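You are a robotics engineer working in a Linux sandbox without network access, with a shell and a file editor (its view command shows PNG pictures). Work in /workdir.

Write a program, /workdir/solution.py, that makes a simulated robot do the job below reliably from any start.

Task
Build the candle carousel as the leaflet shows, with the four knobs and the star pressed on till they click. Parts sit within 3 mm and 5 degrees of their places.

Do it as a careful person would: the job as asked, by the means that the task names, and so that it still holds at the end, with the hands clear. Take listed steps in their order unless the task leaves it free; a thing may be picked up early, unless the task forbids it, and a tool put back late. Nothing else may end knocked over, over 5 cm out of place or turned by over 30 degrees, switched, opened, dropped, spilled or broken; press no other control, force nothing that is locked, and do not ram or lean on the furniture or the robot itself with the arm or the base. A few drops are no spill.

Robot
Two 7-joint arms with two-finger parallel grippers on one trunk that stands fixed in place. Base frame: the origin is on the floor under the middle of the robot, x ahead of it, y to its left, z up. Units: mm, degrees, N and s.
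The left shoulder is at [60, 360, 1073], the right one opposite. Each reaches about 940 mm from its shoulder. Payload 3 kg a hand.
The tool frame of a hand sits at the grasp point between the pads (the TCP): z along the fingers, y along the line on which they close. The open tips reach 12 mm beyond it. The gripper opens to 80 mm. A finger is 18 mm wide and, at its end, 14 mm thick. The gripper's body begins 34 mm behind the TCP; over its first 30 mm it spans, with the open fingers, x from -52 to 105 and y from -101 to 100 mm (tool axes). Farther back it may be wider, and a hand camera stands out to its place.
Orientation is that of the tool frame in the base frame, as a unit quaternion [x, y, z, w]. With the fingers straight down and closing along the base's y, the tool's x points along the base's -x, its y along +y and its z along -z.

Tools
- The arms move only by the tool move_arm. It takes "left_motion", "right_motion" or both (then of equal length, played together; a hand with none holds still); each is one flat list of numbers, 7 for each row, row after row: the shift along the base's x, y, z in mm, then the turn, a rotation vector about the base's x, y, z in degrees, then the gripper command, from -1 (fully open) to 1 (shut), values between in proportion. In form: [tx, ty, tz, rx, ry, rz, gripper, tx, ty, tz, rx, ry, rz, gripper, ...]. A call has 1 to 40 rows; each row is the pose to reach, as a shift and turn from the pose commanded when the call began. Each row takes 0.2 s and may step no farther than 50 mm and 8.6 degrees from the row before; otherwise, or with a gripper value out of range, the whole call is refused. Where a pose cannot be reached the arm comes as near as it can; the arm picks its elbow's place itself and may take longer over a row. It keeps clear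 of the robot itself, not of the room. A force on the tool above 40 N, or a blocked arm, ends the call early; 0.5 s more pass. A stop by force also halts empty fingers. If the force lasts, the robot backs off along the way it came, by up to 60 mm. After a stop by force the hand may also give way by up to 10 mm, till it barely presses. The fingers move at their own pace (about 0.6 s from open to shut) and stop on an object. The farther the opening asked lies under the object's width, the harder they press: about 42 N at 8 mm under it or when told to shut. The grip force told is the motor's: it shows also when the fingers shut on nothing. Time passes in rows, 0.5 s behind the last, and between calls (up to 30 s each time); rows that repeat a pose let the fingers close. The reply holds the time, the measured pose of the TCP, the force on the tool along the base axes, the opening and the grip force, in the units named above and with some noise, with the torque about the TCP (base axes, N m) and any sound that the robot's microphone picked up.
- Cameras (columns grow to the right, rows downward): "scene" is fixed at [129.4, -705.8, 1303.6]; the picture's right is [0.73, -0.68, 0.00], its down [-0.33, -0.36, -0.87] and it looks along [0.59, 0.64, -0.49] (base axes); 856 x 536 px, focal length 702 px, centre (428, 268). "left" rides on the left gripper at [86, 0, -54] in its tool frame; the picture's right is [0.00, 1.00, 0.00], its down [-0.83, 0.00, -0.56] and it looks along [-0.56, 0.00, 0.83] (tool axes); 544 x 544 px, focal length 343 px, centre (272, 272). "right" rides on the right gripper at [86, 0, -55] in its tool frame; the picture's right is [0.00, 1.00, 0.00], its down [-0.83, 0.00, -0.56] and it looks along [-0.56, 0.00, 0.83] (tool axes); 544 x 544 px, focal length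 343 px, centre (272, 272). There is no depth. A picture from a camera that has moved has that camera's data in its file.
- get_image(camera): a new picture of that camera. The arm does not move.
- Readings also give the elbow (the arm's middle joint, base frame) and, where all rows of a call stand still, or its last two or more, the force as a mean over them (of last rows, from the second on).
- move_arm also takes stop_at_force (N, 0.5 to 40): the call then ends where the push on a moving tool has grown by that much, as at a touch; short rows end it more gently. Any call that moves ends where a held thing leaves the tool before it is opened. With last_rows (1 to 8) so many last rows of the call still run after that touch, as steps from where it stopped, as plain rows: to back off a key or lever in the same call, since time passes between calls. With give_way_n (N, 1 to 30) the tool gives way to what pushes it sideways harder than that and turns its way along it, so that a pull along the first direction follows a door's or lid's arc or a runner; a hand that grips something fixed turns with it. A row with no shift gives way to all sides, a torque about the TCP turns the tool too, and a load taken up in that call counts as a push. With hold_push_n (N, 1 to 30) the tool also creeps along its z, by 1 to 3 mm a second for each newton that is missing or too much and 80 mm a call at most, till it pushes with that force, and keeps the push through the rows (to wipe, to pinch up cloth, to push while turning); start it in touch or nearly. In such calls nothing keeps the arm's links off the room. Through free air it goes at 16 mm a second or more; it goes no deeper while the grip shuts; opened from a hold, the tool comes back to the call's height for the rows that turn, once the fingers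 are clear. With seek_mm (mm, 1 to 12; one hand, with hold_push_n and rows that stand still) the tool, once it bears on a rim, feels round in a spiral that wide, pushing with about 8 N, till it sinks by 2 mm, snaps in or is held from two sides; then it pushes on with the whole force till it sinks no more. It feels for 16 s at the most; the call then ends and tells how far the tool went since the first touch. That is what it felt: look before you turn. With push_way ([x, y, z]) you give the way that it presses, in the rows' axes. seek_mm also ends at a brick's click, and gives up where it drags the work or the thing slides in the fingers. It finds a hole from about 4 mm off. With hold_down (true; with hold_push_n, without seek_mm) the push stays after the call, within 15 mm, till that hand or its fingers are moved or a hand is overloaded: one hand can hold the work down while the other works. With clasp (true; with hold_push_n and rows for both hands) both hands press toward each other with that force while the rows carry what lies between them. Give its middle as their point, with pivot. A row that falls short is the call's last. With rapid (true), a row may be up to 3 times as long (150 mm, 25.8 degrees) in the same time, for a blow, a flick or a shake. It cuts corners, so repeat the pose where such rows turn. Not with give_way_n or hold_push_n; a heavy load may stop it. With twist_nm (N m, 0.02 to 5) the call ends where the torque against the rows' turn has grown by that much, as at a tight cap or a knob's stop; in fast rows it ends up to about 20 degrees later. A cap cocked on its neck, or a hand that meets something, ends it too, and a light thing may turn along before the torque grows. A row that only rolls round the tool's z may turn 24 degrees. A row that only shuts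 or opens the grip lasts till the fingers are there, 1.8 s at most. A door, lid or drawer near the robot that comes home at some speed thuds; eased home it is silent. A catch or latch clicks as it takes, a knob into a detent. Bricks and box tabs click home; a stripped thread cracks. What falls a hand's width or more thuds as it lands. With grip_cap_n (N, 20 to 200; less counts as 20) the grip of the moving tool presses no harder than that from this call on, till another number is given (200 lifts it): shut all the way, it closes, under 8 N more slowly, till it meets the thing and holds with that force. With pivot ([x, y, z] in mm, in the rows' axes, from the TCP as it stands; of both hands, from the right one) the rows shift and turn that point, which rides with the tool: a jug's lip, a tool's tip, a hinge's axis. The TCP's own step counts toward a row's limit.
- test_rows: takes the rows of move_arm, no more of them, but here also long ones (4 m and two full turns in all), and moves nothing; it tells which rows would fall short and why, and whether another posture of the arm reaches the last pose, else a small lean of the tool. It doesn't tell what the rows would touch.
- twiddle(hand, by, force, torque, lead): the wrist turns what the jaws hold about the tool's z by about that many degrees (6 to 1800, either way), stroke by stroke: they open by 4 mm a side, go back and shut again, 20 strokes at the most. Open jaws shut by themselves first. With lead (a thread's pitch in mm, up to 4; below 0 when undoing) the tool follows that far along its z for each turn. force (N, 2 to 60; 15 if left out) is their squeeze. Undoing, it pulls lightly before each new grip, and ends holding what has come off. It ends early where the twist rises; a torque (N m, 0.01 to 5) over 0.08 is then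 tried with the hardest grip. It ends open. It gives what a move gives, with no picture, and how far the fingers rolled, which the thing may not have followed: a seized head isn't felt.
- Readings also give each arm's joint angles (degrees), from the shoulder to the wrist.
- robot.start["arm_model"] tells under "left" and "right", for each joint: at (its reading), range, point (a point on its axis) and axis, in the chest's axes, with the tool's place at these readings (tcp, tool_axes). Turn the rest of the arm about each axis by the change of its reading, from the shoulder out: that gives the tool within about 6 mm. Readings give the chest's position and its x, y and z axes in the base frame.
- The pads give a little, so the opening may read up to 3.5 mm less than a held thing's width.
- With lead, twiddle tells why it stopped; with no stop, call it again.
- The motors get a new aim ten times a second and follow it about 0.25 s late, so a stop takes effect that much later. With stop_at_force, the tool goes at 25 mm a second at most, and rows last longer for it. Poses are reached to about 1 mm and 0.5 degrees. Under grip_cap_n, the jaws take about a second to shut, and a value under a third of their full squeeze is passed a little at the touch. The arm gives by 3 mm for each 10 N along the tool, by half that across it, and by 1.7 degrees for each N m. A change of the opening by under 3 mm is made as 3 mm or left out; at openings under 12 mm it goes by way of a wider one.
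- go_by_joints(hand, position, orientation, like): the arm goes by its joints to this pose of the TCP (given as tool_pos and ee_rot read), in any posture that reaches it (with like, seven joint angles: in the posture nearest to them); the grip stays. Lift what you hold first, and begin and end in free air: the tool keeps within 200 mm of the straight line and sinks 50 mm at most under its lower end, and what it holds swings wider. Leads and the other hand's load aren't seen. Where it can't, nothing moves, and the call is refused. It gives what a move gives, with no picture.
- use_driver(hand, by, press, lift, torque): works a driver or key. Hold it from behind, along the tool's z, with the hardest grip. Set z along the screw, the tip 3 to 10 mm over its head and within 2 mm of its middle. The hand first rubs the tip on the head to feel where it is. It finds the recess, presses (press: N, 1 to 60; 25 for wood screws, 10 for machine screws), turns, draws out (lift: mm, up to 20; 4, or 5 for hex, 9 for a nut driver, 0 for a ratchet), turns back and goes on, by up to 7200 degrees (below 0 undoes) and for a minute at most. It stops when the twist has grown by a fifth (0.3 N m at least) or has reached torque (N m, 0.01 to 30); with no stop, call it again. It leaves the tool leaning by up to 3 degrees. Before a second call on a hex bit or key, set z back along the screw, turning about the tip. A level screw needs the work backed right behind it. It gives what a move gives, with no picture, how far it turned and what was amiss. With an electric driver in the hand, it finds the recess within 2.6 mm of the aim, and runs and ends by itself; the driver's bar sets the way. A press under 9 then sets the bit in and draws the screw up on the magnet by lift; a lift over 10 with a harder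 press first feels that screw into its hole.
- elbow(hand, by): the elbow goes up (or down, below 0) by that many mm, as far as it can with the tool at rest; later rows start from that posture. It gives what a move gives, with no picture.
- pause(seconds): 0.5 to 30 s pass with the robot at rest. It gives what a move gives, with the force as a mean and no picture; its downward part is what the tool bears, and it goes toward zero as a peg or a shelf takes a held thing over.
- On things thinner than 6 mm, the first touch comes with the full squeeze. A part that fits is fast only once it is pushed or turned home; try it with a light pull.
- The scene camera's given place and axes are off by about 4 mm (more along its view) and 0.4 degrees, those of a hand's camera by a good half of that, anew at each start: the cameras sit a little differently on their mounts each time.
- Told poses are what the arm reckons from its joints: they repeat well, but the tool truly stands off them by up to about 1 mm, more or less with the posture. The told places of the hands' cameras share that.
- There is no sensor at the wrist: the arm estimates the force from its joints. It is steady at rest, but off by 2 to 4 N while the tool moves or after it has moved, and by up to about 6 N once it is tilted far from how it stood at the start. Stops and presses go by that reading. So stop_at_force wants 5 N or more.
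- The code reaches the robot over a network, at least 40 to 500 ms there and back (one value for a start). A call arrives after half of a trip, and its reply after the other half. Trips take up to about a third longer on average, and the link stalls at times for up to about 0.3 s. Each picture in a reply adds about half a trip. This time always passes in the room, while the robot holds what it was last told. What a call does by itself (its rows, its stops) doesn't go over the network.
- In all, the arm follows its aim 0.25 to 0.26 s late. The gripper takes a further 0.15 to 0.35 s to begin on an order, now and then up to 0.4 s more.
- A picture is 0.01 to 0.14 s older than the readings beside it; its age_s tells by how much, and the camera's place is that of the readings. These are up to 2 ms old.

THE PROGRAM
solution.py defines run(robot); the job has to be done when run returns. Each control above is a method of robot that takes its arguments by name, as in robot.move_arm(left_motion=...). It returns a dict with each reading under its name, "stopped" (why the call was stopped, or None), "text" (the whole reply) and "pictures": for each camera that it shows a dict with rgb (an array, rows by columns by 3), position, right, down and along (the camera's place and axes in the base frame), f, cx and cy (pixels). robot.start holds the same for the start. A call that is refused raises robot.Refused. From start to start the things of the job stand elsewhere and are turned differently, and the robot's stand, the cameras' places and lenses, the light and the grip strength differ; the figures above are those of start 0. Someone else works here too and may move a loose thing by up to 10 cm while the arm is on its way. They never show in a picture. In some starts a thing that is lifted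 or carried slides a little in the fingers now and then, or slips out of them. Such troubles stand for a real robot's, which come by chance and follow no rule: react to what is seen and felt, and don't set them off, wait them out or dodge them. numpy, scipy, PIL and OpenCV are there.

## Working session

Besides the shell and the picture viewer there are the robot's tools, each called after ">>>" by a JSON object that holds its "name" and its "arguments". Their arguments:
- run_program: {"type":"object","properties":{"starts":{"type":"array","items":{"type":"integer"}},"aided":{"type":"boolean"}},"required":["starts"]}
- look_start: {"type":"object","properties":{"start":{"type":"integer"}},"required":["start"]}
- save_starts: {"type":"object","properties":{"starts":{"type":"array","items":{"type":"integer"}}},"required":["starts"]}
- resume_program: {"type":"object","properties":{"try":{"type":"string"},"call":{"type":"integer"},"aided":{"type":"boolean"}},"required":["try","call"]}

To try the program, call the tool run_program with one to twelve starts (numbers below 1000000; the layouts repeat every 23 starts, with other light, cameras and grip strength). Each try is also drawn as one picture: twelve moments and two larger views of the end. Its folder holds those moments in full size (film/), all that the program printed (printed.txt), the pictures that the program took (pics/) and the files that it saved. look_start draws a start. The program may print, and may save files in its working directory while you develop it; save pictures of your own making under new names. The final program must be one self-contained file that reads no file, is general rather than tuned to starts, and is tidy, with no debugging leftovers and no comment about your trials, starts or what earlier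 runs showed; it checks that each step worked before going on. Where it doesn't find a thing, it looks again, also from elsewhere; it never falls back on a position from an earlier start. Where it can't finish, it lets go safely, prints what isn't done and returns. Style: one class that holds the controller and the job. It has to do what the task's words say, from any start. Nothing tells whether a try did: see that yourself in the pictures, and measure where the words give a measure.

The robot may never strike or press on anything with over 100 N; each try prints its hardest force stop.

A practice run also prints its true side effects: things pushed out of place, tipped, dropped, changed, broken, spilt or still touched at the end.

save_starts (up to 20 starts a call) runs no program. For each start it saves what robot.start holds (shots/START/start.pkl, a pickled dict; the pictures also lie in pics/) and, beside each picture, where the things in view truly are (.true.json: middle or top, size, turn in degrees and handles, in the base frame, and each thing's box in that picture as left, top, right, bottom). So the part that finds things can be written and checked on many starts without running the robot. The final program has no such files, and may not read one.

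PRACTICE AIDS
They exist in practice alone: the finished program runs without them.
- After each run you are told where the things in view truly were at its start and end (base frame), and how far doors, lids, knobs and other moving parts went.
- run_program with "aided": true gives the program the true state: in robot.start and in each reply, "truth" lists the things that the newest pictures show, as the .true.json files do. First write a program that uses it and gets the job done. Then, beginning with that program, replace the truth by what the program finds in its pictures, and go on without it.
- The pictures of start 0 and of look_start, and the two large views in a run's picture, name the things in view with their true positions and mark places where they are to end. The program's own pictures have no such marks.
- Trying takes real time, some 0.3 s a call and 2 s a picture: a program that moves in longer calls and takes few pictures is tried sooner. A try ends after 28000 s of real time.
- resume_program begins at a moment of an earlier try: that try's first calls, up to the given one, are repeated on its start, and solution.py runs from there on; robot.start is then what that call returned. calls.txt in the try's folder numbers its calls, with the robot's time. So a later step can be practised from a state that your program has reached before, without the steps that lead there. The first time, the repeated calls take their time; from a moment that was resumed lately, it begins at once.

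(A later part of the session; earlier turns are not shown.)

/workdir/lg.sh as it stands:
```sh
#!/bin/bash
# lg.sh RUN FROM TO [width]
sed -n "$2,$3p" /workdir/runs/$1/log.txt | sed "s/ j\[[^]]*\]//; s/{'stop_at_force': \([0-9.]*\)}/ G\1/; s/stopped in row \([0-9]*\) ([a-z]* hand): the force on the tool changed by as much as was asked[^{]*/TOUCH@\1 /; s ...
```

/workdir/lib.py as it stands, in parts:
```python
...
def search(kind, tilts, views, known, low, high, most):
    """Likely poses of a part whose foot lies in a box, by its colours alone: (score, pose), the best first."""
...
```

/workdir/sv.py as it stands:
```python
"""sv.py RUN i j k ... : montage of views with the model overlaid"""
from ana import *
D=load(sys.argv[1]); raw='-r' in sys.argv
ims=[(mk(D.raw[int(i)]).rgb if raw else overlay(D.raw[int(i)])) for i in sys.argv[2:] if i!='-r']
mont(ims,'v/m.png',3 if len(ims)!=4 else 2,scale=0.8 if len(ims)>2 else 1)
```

```bash
cd /workdir; ./lg.sh 014_start6 40 72 170;  ./lg.sh 014_start6 1185 1225 170
```

```text
 < working_place [640.   13.5 741.4]
 > clear_lane [640.   13.5 741.4]  [208]
 > inspect base(789.7 12.9 741.4 | t0.1 az10 yaw-0.1)  [208]
  #27 84s r n22 d(-270.4 -419.6 59.7) -> [450.0, -449.6, 1049.9] F[-0.3, 0.9, 0.6] w80.1  
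  #28 90s l n25 d(332.7 -425.4 -227.0) -> [782.1, 25.1, 823.0] F[0.2, 0.4, 0.6] w80.1  
    view 12 (782.4 25.3 823.0 | t168.0 az-59 yaw120.1)
  #30 94s l n15 d(-5.9 -12.1 0.0) -> [776.6, 12.4, 823.2] F[0.7, 0.0, 0.2] w80.1  
    view 13 (776.7 12.4 823.2 | t167.7 az-1 yaw179.8)
   = base(789.5 13.0 739.8 | t0.1 az23 yaw-0.1)
 > pick base(789.5 13.0 739.8 | t0.1 az23 yaw-0.1) [241]
  #32 98s l n10 d(12.9 0.6 -21.4) -> [789.5, 13.2, 802.0] F[-0.6, -0.3, 1.0] w39.2  
    view 14 (789.6 13.4 802.2 | t162.1 az-23 yaw156.8)
  #34 102s l n13 d(-0.0 -0.3 -26.7) G6 -> [789.7, 12.6, 775.3] F[0.7, 0.2, 1.5] w39.2  
  #35 104s l n3 d(0.0 0.0 0.0) -> [789.9, 12.7, 775.7] F[-0.3, -1.1, 1.5] w23.8  
     fit pick 0.40/4207 (789.2 12.9 740.1 | t0.2 az72 yaw-0.0) d[-0.3 -0.   0.3]
  #36 105s l n2 d(0.0 0.0 1.5) -> [789.9, 12.7, 775.7] F[-0.4, -0.8, -1.2] w23.8  
  #37 113s l n37 d(-149.5 0.5 0.0) G12 -> [640.4, 13.3, 775.3] F[0.7, -0.2, -3.9] w23.8  
  #38 114s l n3 d(0.0 0.0 -2.0) G7.0 -> [640.9, 13.1, 774.9] F[0.3, -0.8, 0.4] w23.8  
  #39 116s l n3 d(0.0 0.0 0.0) -> [640.3, 13.5, 774.9] F[0.5, 0.0, 1.0] w38.6  
 < let_go (641.1 13.1 739.0 | t0.3 az166 yaw-89.8)
  #40 117s l n4 d(0.0 0.0 30.0) -> [640.0, 13.4, 804.7] F[-0.9, 1.5, -0.2] w38.6  
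 > inspect base(641.1 13.1 740.0 | t0.0 az0 yaw-89.8)  [268]
  #41 123s l n23 d(-190.0 436.6 245.3) -> [449.9, 450.3, 1049.6] F[1.1, 0.1, 0.9] w38.6  
  #42 128s r n24 d(191.5 462.7 -227.2) -> [641.6, 13.2, 823.1] F[-0.9, -0.9, 0.2] w80.1  
    view 15 (641.1 13.1 823.2 | t179.5 az-77 yaw-165.3)
  #44 132s r n16 d(-0.5 -0.1 -0.1) -> [640.8, 13.2, 822.4] F[-0.6, -1.4, 1.2] w80.1  
    view 16 (640.3 12.9 822.0 | t179.9 az-66 yaw-89.9)
!! inspect: RuntimeError('the base is not where it was')
!! draw_base_near: RuntimeError('the base is not where it was')
> free_hands   [280]
  < let_go (641.6 22.3 895.2 | t0.5 az149 yaw-21.3)
  #479 1244s l n5 d(0.0 0.0 45.0) -> [642.2, 22.1, 968.6] F[-0.9, -0.5, -0.3] w39.5  
    view 136 (642.4 22.4 968.7 | t169.8 az-21 yaw159.0)
  > follow_base .  [1855]
     fit follow_base 0.17/880 (640.5 23.5 740.0 | t0.0 az76 yaw-96.7) d[ 0.5  0.3 -0. ]
  < follow_base False
  > check_seat fan(640.1 23.2 894.0 | t0.0 az-38 yaw-21.3) .  [1855]
   > stands_at fan(640.1 23.2 894.0 | t0.0 az-38 yaw-21.3) .  [1855]
     fit stands_at 0.58/5049 (639.0 23.6 895.4 | t0.8 az-78 yaw-21.7) d[-1.1  0.5  1.4]
   < stands_at 1.4487866490098895
  < check_seat True
STATE call 480
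> advance star  [1856]
  #481 1246s r n1 d(0.0 0.0 0.0){'hand': 'right', 'by': 300} -> [450.3, -450.1, 1050.1] F[0.5, -0.3, 0.0] w79.8  {'right hand out of reach, approached as far as the arm c
 > inspect star(572.1 166.2 742.4 | t6.8 az-152 yaw92.6)  [1857]
  #482 1251s l n16 d(-72.7 142.8 -137.2) -> [569.8, 164.5, 831.2] F[1.0, -1.4, 1.5] w79.5  
    view 137 (569.7 164.9 831.2 | t179.7 az-1 yaw105.2)
  #484 1255s l n15 d(-13.2 3.9 -1.4) -> [557.1, 168.6, 829.7] F[1.2, 0.2, 1.1] w79.5  
    view 138 (556.9 168.7 829.8 | t167.8 az-15 yaw164.8)
!! inspect: RuntimeError('the star is not where it was')
!! advance: RuntimeError('the star is not where it was')
> free_hands   [1864]
> take_stock   [1864]
  #486 1257s r n1 d(0.0 0.0 0.0){'hand': 'right', 'by': 300} -> [450.2, -450.1, 1050.1] F[0.6, -0.6, -0.6] w79.8  {'right hand out of reach, approached as far as the arm 
  #487 1261s l n17 d(12.9 321.4 160.2) -> [570.0, 490.1, 990.2] F[-0.5, -0.8, 0.9] w79.5  
  #489 1264s l n11 d(150.0 -0.1 -0.2) -> [720.0, 489.8, 990.1] F[1.2, -0.7, 0.5] w79.5  
  #491 1268s l n12 d(0.0 -199.8 -0.1) -> [719.9, 290.2, 989.8] F[-0.2, 0.4, 0.6] w79.5  
  #493 1270s l n10 d(-149.9 -0.2 0.2) -> [569.7, 289.5, 989.4] F[0.9, -0.9, 1.2] w79.5  
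  #495 1274s l n12 d(0.3 -199.5 0.6) -> [570.0, 91.0, 990.2] F[0.9, 0.5, 0.1] w79.5  
  #497 1277s l n11 d(150.0 -1.0 -0.2) -> [720.0, 89.7, 990.1] F[0.2, -1.3, 1.3] w79.5  
  #499 1282s l n21 d(-270.0 360.3 59.9) -> [450.1, 449.8, 1050.4] F[1.5, -0.9, 0.6] w79.5  
  #500 1285s r n10 d(119.8 20.2 -60.1) -> [569.8, -429.4, 990.6] F[-0.4, -0.2, 1.4] w79.8  
  #502 1288s r n11 d(150.2 -0.6 -0.6) -> [720.1, -431.0, 989.6] F[-1.2, -0.2, -0.9] w79.8  
  #504 1292s r n12 d(-0.1 201.0 0.4) -> [720.1, -229.5, 989.8] F[-0.7, 0.9, 0.2] w79.8  
  #506 1295s r n11 d(-150.1 -0.5 0.2) -> [569.8, -229.9, 990.5] F[0.1, 0.7, 0.5] w79.8  
  #508 1298s r n12 d(0.2 199.9 -0.5) -> [570.0, -30.2, 989.6] F[0.2, 0.2, -0.1] w79.8  
  #510 1301s r n11 d(150.0 0.2 0.4) -> [715.0, -30.7, 989.4] F[0.9, -0.3, 0.1] w79.8  {'right hand out of reach, approached as far as the arm can': 'row 8 (row 8: joint 1
!! take_stock: RuntimeError('the right arm did not reach its pose')
> free_hands   [1898]
Traceback (most recent call last):
```

```bash
cd /workdir; j(){ grep "^  #[0-9]* [0-9]*s $2 " runs/$1/log.txt | sed 's/^  #\([0-9]*\) .*d([^)]*)\({.hand\)\?.*-> \(\[[^]]*\]\).* j\(\[[^]]*\]\).*/\1\2 \3 \4/' | awk -v a=$3 -v b=$4 '$1+0>=a && $1+0<=b'; }; j 014_start6 r 440 510 | tail -14; echo; j 014_start13 l 125 198; grep -h "'by': 300" runs/014_start6/log.txt | tail -2 | cut -c1-420
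```

```text
451 [578.6, -20.7, 935.8] [116, 78, -73, 124, 86, 14, -177]
453 [581.5, -21.5, 946.4] [110, 70, -84, 118, 74, 53, -85]
454 [583.3, -21.1, 952.3] [97, 67, -86, 104, 68, 81, -20]
456 [583.6, -21.8, 952.8] [96, 58, -80, 105, 61, 74, -92]
458 [450.3, -450.1, 1050.0] [92, 62, -117, 143, 52, 82, -56]
462{'hand [450.2, -450.3, 1050.0] [143, 27, -157, 147, 12, 58, -23]
481{'hand [450.3, -450.1, 1050.1] [143, 27, -157, 147, 12, 58, -23]
486{'hand [450.2, -450.1, 1050.1] [143, 27, -157, 147, 12, 58, -23]
500 [569.8, -429.4, 990.6] [121, 0, -128, 131, 0, 49, -8]
502 [720.1, -431.0, 989.6] [137, -32, -136, 96, -25, 62, -6]
504 [720.1, -229.5, 989.8] [149, -38, -127, 93, -33, 66, 30]
506 [569.8, -229.9, 990.5] [116, -10, -101, 129, -13, 50, 23]
508 [570.0, -30.2, 989.6] [155, -32, -114, 109, -33, 61, 64]
510 [715.0, -30.7, 989.4] [164, -75, -91, 70, -75, 94, 55]

125 [678.5, 7.9, 814.4] [2, 66, 35, 63, -2, 74, -118]
126 [679.2, 8.4, 859.8] [1, 62, 36, 64, -1, 77, -116]
128 [687.4, 16.0, 932.5] [11, 50, 19, 65, 8, 80, -22]
129 [694.2, 22.4, 876.2] [22, 51, 4, 69, 14, 73, 49]
131 [690.8, 30.3, 939.7] [6, 43, 22, 78, 6, 68, -44]
132 [687.6, 34.2, 874.3] [-3, 48, 33, 85, 0, 55, -99]
134{'hand [687.7, 34.1, 873.8] [16, 44, 8, 85, 22, 57, -110]
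135 [593.2, 398.5, 972.8] [14, 6, -20, 126, 8, 51, -34]
136 [570.2, 490.5, 989.7] [10, 2, -25, 129, 1, 49, -15]
138 [719.7, 489.6, 989.8] [7, 28, -22, 94, 11, 60, -33]
140 [720.5, 290.5, 990.5] [22, 26, -18, 97, 9, 59, 0]
142 [569.1, 289.6, 989.8] [26, 0, -19, 131, 0, 49, 8]
144 [571.0, 90.0, 990.6] [40, 10, -13, 118, 3, 52, 36]
146 [720.2, 90.2, 989.4] [31, 34, -11, 83, 7, 64, 18]
148 [449.6, 450.2, 1050.3] [15, -27, -26, 147, -14, 59, -2]
162 [640.9, 117.3, 916.9] [33, 28, -16, 105, 32, 57, -97]
163 [687.8, 33.9, 873.1] [28, 44, -7, 84, 33, 61, -116]
165 [692.2, 27.2, 902.0] [38, 48, -22, 74, 37, 74, -17]
166 [694.1, 21.7, 874.3] [42, 56, -30, 66, 41, 80, 38]
168 [540.3, 550.2, 989.2] [31, 1, -53, 131, 1, 48, -57]
170 [659.5, 590.1, 989.7] [18, 28, -44, 102, 22, 60, -95]
172 [700.0, 369.8, 990.2] [37, 27, -43, 103, 21, 59, -64]
174 [560.3, 209.8, 990.1] [80, 3, -63, 130, 4, 49, 54]
176 [689.7, 180.8, 989.7] [59, 33, -52, 98, 29, 63, 48]
178 [600.6, 9.7, 990.3] [73, 29, -46, 102, 24, 60, 48]
180 [449.6, 450.0, 1050.0] [49, -45, -56, 144, -38, 70, 18]
194 [640.4, 118.1, 916.9] [139, -60, -107, 103, -42, 63, -52]
195 [687.8, 32.6, 874.7] [156, -73, -110, 83, -46, 66, -76]
197 [691.9, 25.3, 901.6] [164, -68, -115, 74, -39, 75, 19]
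198 [694.4, 25.9, 876.0] [164, -88, -93, 66, -67, 91, 69]
  #481 1246s r n1 d(0.0 0.0 0.0){'hand': 'right', 'by': 300} -> [450.3, -450.1, 1050.1] F[0.5, -0.3, 0.0] w79.8 j[143, 27, -157, 147, 12, 58, -23]  {'right hand out of reach, approached as far as the arm can': 'row 1'}
  #486 1257s r n1 d(0.0 0.0 0.0){'hand': 'right', 'by': 300} -> [450.2, -450.1, 1050.1] F[0.6, -0.6, -0.6] w79.8 j[143, 27, -157, 147, 12, 58, -23]  {'right hand out of reach, approached as far as the arm can': 'row 1'}
```

```bash
cd /workdir; grep "stock star" runs/014_start6/log.txt; grep -n "knob" runs/014_start3/log.txt | grep -v "plan_for" | cut -c1-120 | sed -n 1,12p;  ./lg.sh 014_start3 893 910 150; grep "stock knob" runs/014_start3/log.txt | tail -4; echo; grep "stock knob" runs/014_start7/log.txt; ./lg.sh 014_start7 962 971 150; python sv.py 014_start6 137 138
```

```text
   stock star(572.1 166.2 742.4 | t6.8 az-152 yaw92.6) seat None
   stock star(572.1 166.2 742.4 | t6.8 az-152 yaw92.6) seat None
34:   stock knob(602.4 -156.1 749.7 | t0.8 az165 yaw0.0) seat None
35:   stock knob(601.3 -263.1 749.6 | t0.6 az-125 yaw-0.0) seat None
36:   stock knob(727.0 -144.2 749.9 | t3.3 az10 yaw119.8) seat None
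37:   stock knob(638.7 -122.6 745.8 | t23.3 az93 yaw163.6) seat None
828:> advance knob  [1447]
837: > inspect knob(601.3 -263.1 749.6 | t0.6 az-125 yaw-0.0)  [1451]
843:   = knob(601.8 -262.8 748.2 | t1.2 az-135 yaw-0.0)
846: > pick knob(601.8 -262.8 748.2 | t1.2 az-135 yaw-0.0) move[0.0 arm1 seat1 open35 pick(601.6 -263.0 761.9 | t178.8 a
861:   > measure_seat knob 1 .  [1481]
879:  > check_seat knob(686.3 80.4 877.0 | t0.0 az-5 yaw36.2) .  [1516]
880:   > stands_at knob(686.3 80.4 877.0 | t0.0 az-5 yaw36.2) .  [1516]
885:> advance knob  [1516]
  #341 908s r n25 d(-237.7 -531.6 115.7) -> [449.7, -450.0, 1049.9] F[1.8, 1.2, -0.5] w35.1  
  #342 914s l n21 d(126.9 -500.4 -135.8) -> [575.8, -50.8, 913.4] F[-0.7, -1.6, 2.4] w79.9  
  #343 916s l n8 d(26.6 -105.3 -88.2) -> [602.7, -156.1, 825.5] F[0.4, -1.7, 2.2] w79.9  
    view 96 (602.6 -156.5 825.7 | t179.9 az16 yaw60.5)
  #345 920s l n15 d(-0.3 0.0 -0.3) -> [602.0, -156.0, 825.7] F[0.7, -1.4, 0.8] w79.9  
    view 97 (602.2 -156.2 825.5 | t179.6 az-104 yaw134.9)
   = knob(602.3 -157.3 748.2 | t1.0 az68 yaw-0.0)
 < plan_for move[0.0 arm1 seat0 open35 pick(602.3 -157.1 761.9 | t179.0 az-112 yaw-150.0) put(696.7 -19.1 890.7 | t180.0 az175 yaw-174.0)]
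 > pick knob(602.3 -157.3 748.2 | t1.0 az68 yaw-0.0) [1534]
  #347 929s l n30 d(-152.0 606.0 224.3) -> [449.8, 450.1, 1049.9] F[0.1, -2.2, 2.3] w79.9  
  #348 934s r n20 d(152.3 292.6 -244.1) -> [602.5, -157.2, 805.2] F[0.4, 0.4, 2.1] w35.1  
    view 98 (602.2 -157.0 805.5 | t178.9 az-119 yaw-149.9)
!! pick: RuntimeError('the knob has been moved')
     fit pick 0.01/178 (602.2 -157.5 748.2 | t1.0 az68 yaw-0.0) d[-0.  -0.2 -0. ]
!! advance: RuntimeError('the knob has been moved')
> free_hands   [1543]
   stock knob(686.0 80.3 877.9 | t0.0 az-7 yaw36.1) seat 1
   stock knob(727.0 -144.2 749.9 | t3.3 az10 yaw119.8) seat None
   stock knob(638.7 -122.6 745.8 | t23.3 az93 yaw163.6) seat None
   stock knob(607.7 -224.8 749.8 | t3.0 az101 yaw160.6) seat None

   stock knob(656.9 -104.3 749.6 | t2.2 az52 yaw120.4) seat None
   stock knob(665.1 -179.1 749.7 | t0.5 az-178 yaw-0.0) seat None
   stock knob(658.9 -275.7 749.6 | t2.4 az-109 yaw-0.2) seat None
   stock knob(777.5 -121.3 750.8 | t1.0 az154 yaw0.0) seat None
   stock knob(738.5 97.0 878.0 | t0.0 az-0 yaw-49.4) seat 1
   stock knob(731.1 -2.7 878.0 | t0.0 az-0 yaw85.6) seat 0
   stock knob(777.5 -121.3 750.8 | t1.0 az154 yaw0.0) seat None
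   stock knob(687.9 -217.7 749.5 | t0.5 az-176 yaw0.0) seat None
 < plan_for move[0.0 arm1 seat2 open35 pick(777.2 -121.2 764.5 | t179.0 az-26 yaw-165.0) put(638.4 105.2 890.7 | t180.0 az-81 yaw-94.1)]
  #373 970s l n1 d(0.0 0.0 0.0){'hand': 'left', 'by': 300} -> [450.0, 449.5, 1050.1] F[0.4, -1.9, 2.0] w34.9  {'left hand out of reach, approached as 
 > inspect knob(658.9 -275.7 749.6 | t2.4 az-109 yaw-0.2)  [1581]
  #374 974s r n16 d(-72.2 -273.9 -110.6) -> [659.2, -275.9, 824.9] F[-1.9, 0.4, -2.0] w80.0  
    view 103 (659.2 -275.9 824.7 | t179.7 az-10 yaw-120.3)
  #376 979s r n16 d(-0.3 -0.2 0.2) -> [658.2, -276.5, 825.0] F[-1.1, 0.2, -1.2] w80.0  
    view 104 (658.2 -276.5 824.7 | t179.8 az107 yaw165.4)
!! inspect: RuntimeError('the knob is not where it was')
!! advance: RuntimeError('the knob is not where it was')
```

View /workdir/v/m.png

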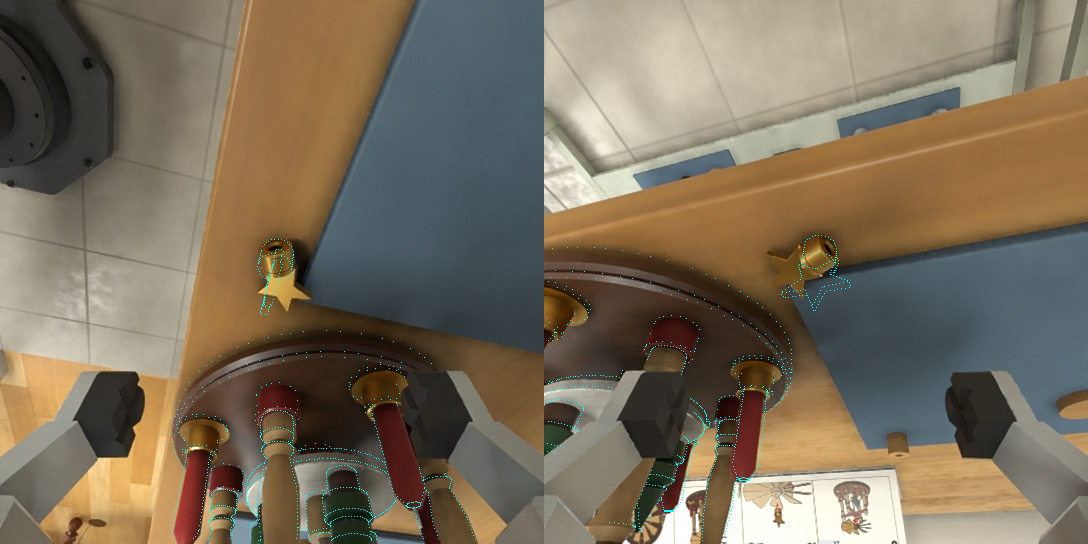

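```bash
cd /workdir; ./lg.sh 014_start0 762 790 210; grep "stock brace" runs/014_start0/log.txt; ./lg.sh 014_start13 858 882 210; grep -h "'heard'" runs/014_start*/log.txt | grep -o "'heard': '[^']*'" | sort | uniq -c
```

```text
     fit follow_base 0.42/2556 (685.8 -39.1 740.0 | t0.0 az-82 yaw-0.8) d[-0.1 -0.4 -0. ]
  < follow_base True
  > check_seat pillar(635.2 -88.4 760.0 | t0.0 az-82 yaw29.4) .  [1382]
   > stands_at pillar(635.2 -88.4 760.0 | t0.0 az-82 yaw29.4) .  [1382]
     fit stands_at 0.61/814 (634.7 -88.3 758.5 | t0.4 az8 yaw29.4) d[-0.5  0.1 -1.5]
   < stands_at -1.491675037927621
  < check_seat True
STATE call 299
> advance brace  [1382]
 > inspect brace(864.6 -380.0 755.5 | t9.2 az-40 yaw1.7)  [1382]
  #300 813s r n18 d(218.0 -286.7 -86.0) -> [854.1, -374.5, 826.6] F[0.8, -1.0, 0.7] w80.0  
    view 84 (854.1 -373.8 826.5 | t167.6 az-30 yaw150.2)
  #302 817s r n15 d(-0.3 -13.1 0.4) -> [853.8, -387.3, 827.8] F[-0.7, 0.6, -0.9] w80.0  
    view 85 (853.9 -387.0 827.5 | t168.1 az31 yaw-149.9)
   = brace(864.6 -379.8 754.1 | t8.6 az-43 yaw1.7)
 < plan_for move[0.1 arm1 seat0 open31 pick(824.1 -382.3 769.9 | t172.9 az58 yaw-179.3) put(655.8 -68.4 880.5 | t170.0 az44 yaw-135.8)]
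 > pick brace(864.6 -379.8 754.1 | t8.6 az-43 yaw1.7) [1390]
  #304 822s r n10 d(-29.7 5.0 -37.9) -> [824.3, -382.0, 789.9] F[0.2, -0.9, -1.1] w31.4  
    view 86 (824.2 -381.4 789.6 | t173.0 az59 yaw-179.2)
  #306 825s r n11 d(-0.2 -0.2 -19.9) G6 -> [824.1, -382.4, 769.1] F[-0.7, -0.6, 1.3] w31.4  
  #307 827s r n3 d(0.0 0.0 0.0) -> [824.0, -382.5, 769.2] F[1.3, -1.4, 0.0] w15.0  
     fit pick 0.52/1538 (865.2 -379.9 754.7 | t8.6 az-44 yaw1.6) d[ 0.7 -0.   0.6]
  #308 830s r n6 d(0.0 0.0 22.0) -> [823.5, -381.9, 791.9] F[-0.6, -0.9, -0.3] w0.0 the held thing left the tool; the commanded pose is now the measured one 
!! advance: RuntimeError('the brace slipped out of the hand')
> free_hands   [1400]
  #309 831s r n3 d(0.0 0.0 0.0) -> [823.4, -381.9, 791.8] F[-0.6, -0.9, -0.3] w12.2  
  #310 833s r n4 d(0.0 0.0 30.0) -> [823.6, -382.3, 822.0] F[0.5, 0.4, -2.8] w12.2  
   stock brace(864.6 -380.0 755.5 | t9.2 az-40 yaw1.7) seat None
   stock brace(862.8 -378.1 755.7 | t0.7 az-10 yaw1.2) seat None
  < check_seat True
STATE call 393
> advance brace  [1528]
 > inspect brace(869.8 -315.0 750.7 | t7.4 az-8 yaw3.1)  [1528]
  #394 1006s r n21 d(263.9 -263.1 -90.1) -> [858.7, -308.3, 822.7] F[0.6, 0.2, 0.7] w79.9  
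    view 123 (858.3 -308.3 822.5 | t168.3 az-30 yaw150.1)
  #396 1010s r n15 d(0.4 -13.6 -0.5) -> [859.3, -322.4, 821.7] F[-0.7, 0.2, -0.2] w79.9  
    view 124 (859.2 -322.6 821.8 | t167.9 az31 yaw-150.3)
   = brace(870.2 -315.4 748.8 | t6.8 az-9 yaw3.0)
 < plan_for move[0.1 arm1 seat0 open31 pick(829.9 -317.8 765.2 | t176.4 az25 yaw-177.2) put(613.1 -25.9 880.5 | t170.0 az49 yaw-131.2)]
 > pick brace(870.2 -315.4 748.8 | t6.8 az-9 yaw3.0) [1536]
  #398 1015s r n10 d(-29.4 4.6 -36.5) -> [829.7, -317.7, 785.3] F[-0.4, -0.4, 0.9] w30.9  
    view 125 (829.4 -318.1 785.6 | t176.2 az23 yaw-177.3)
  #400 1019s r n12 d(0.3 -0.3 -20.1) G6 -> [830.0, -317.6, 765.3] F[0.9, 0.6, -0.1] w30.9  
  #401 1020s r n3 d(0.0 0.0 0.0) -> [829.9, -317.6, 765.3] F[0.8, 0.7, -0.1] w15.3  
     fit pick 0.59/1558 (870.6 -315.6 749.5 | t6.8 az-9 yaw3.1) d[ 0.3 -0.2  0.7]
  #402 1022s r n6 d(0.0 0.0 22.0) -> [830.0, -317.7, 786.8] F[0.1, 0.1, -1.0] w15.3  
 > seat_part right [1545]
  > insert right [1545]
  #403 1024s r n21 d(-216.9 291.8 181.8) -> [736.6, -192.2, 879.7] F[0.3, 0.5, 0.4] w0.0 the held thing left the tool; the commanded pose is now the measured one 
!! insert: RuntimeError('the brace slipped out of the hand')
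!! seat_part: RuntimeError('the brace slipped out of the hand')
!! advance: RuntimeError('the brace slipped out of the hand')
     19 'heard': 'snap'
```

```bash
cd /workdir; cat > t43.py <<'EOF'
import re,sys
for r in sys.argv[1:]:
    out=[]; k=None
    for l in open(f'/workdir/runs/{r}/log.txt'):
        m=re.search(r'> advance (\w+)',l)
        if m: k=m[1]
        m=re.search(r'put\((\S+) (\S+) (\S+) \|',l)
        m2=re.search(r'view \d+ \((\S+) (\S+) (\S+) \| t(\S+)',l)
        if m2: tz=float(m2[3]); tt=180-float(m2[4])
        m=re.search(r'fit measure_held (\S+)/\d+ \((\S+) (\S+) (\S+) \| t(\S+)',l)
        if m: out.append('%s%d:%.0f/%.0f°'%(k[:3],tt,tz-float(m[4]),float(m[5])))
    print(r,' '.join(out))
EOF
python t43.py 014_start{0,3,6,7,9,13} 011_start{2,5,8} 010_start{2,8}
```

```text
014_start0 spi24:150/0° tur33:24/2° tre34:31/1° tre34:32/0° tre33:31/3° can9:48/2° can0:46/0° can0:47/2° can0:47/2° pil10:109/0° pil9:106/1° pil25:110/0° pil24:109/1° bra10:14/0° kno10:16/0° kno9:16/1° kno33:18/4° kno0:14/6° fan18:30/0° sta67:26/2°
014_start3 spi10:151/0° tur34:23/0° tre33:31/1° tre33:35/1° tre33:31/2° can0:47/0° can0:46/0° can0:47/1° can0:46/1° pil0:105/0° pil0:105/0° pil10:107/0° pil10:107/0° bra10:14/0° kno0:14/1° kno0:14/4° kno0:13/9° kno33:16/1° fan0:28/0° sta67:27/10° sta0:32/0°
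014_start6 spi10:148/1° tur34:23/0° tre33:31/1° tre33:30/1° tre33:31/2° can0:47/0° can0:48/0° can0:48/1° can0:47/1° pil0:105/0° pil0:105/1° pil9:106/1° pil17:108/0° bra10:10/0° kno0:14/1° kno0:13/8° kno0:14/3° kno55:11/4° fan10:28/0°
014_start7 spi18:150/3° tur34:23/1° tre33:32/1° tre34:31/1° tre33:31/2° can18:50/0° can9:49/1° can0:54/0° can0:46/0° pil18:107/0° pil10:106/0° pil24:108/0° pil34:108/0° bra29:13/0° kno10:16/2° kno0:13/7° kno0:16/2° kno0:15/5° fan9:28/0° sta64:30/4°
014_start9 spi9:149/1° tur34:25/3° tre33:32/1° tre33:32/2° tre33:31/1° tre32:32/2° tre34:33/1°
014_start13 spi0:146/0° tur34:21/0° tre34:31/1° tre34:31/0° tre33:31/2° can0:46/0° can0:46/0° can0:46/0° can0:46/0° pil0:105/0° pil0:105/1° pil10:106/0° pil17:108/0°
011_start2 spi9:149/1° tur33:26/3° tre34:28/1° tre33:29/2° tre33:29/2° can10:48/0° can0:46/1° can0:48/1° can0:46/1° can0:47/1° pil9:106/1° pil9:106/0° pil18:108/0° pil24:107/0° bra30:17/0° kno10:14/2° kno0:14/6° kno10:15/3° kno0:13/5° fan0:29/0°
011_start5 spi10:150/1° tur33:23/0° tre34:29/1° tre34:35/1° tre33:29/1° can10:48/1° can9:48/2° can0:47/2° can0:48/2° pil9:106/1° pil10:107/0° pil18:107/0° pil18:107/0° bra17:16/4° kno9:15/6° kno9:15/2° kno9:15/2° kno54:4/92°Traceback (most recent call last):
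  File "/workdir/t43.py", line 11, in <module>
    if m: out.append('%s%d:%.0f/%.0f°'%(k[:3],tt,tz-float(m[4]),float(m[5])))
                                        ~^^^^
TypeError: 'NoneType' object is not subscriptable
```

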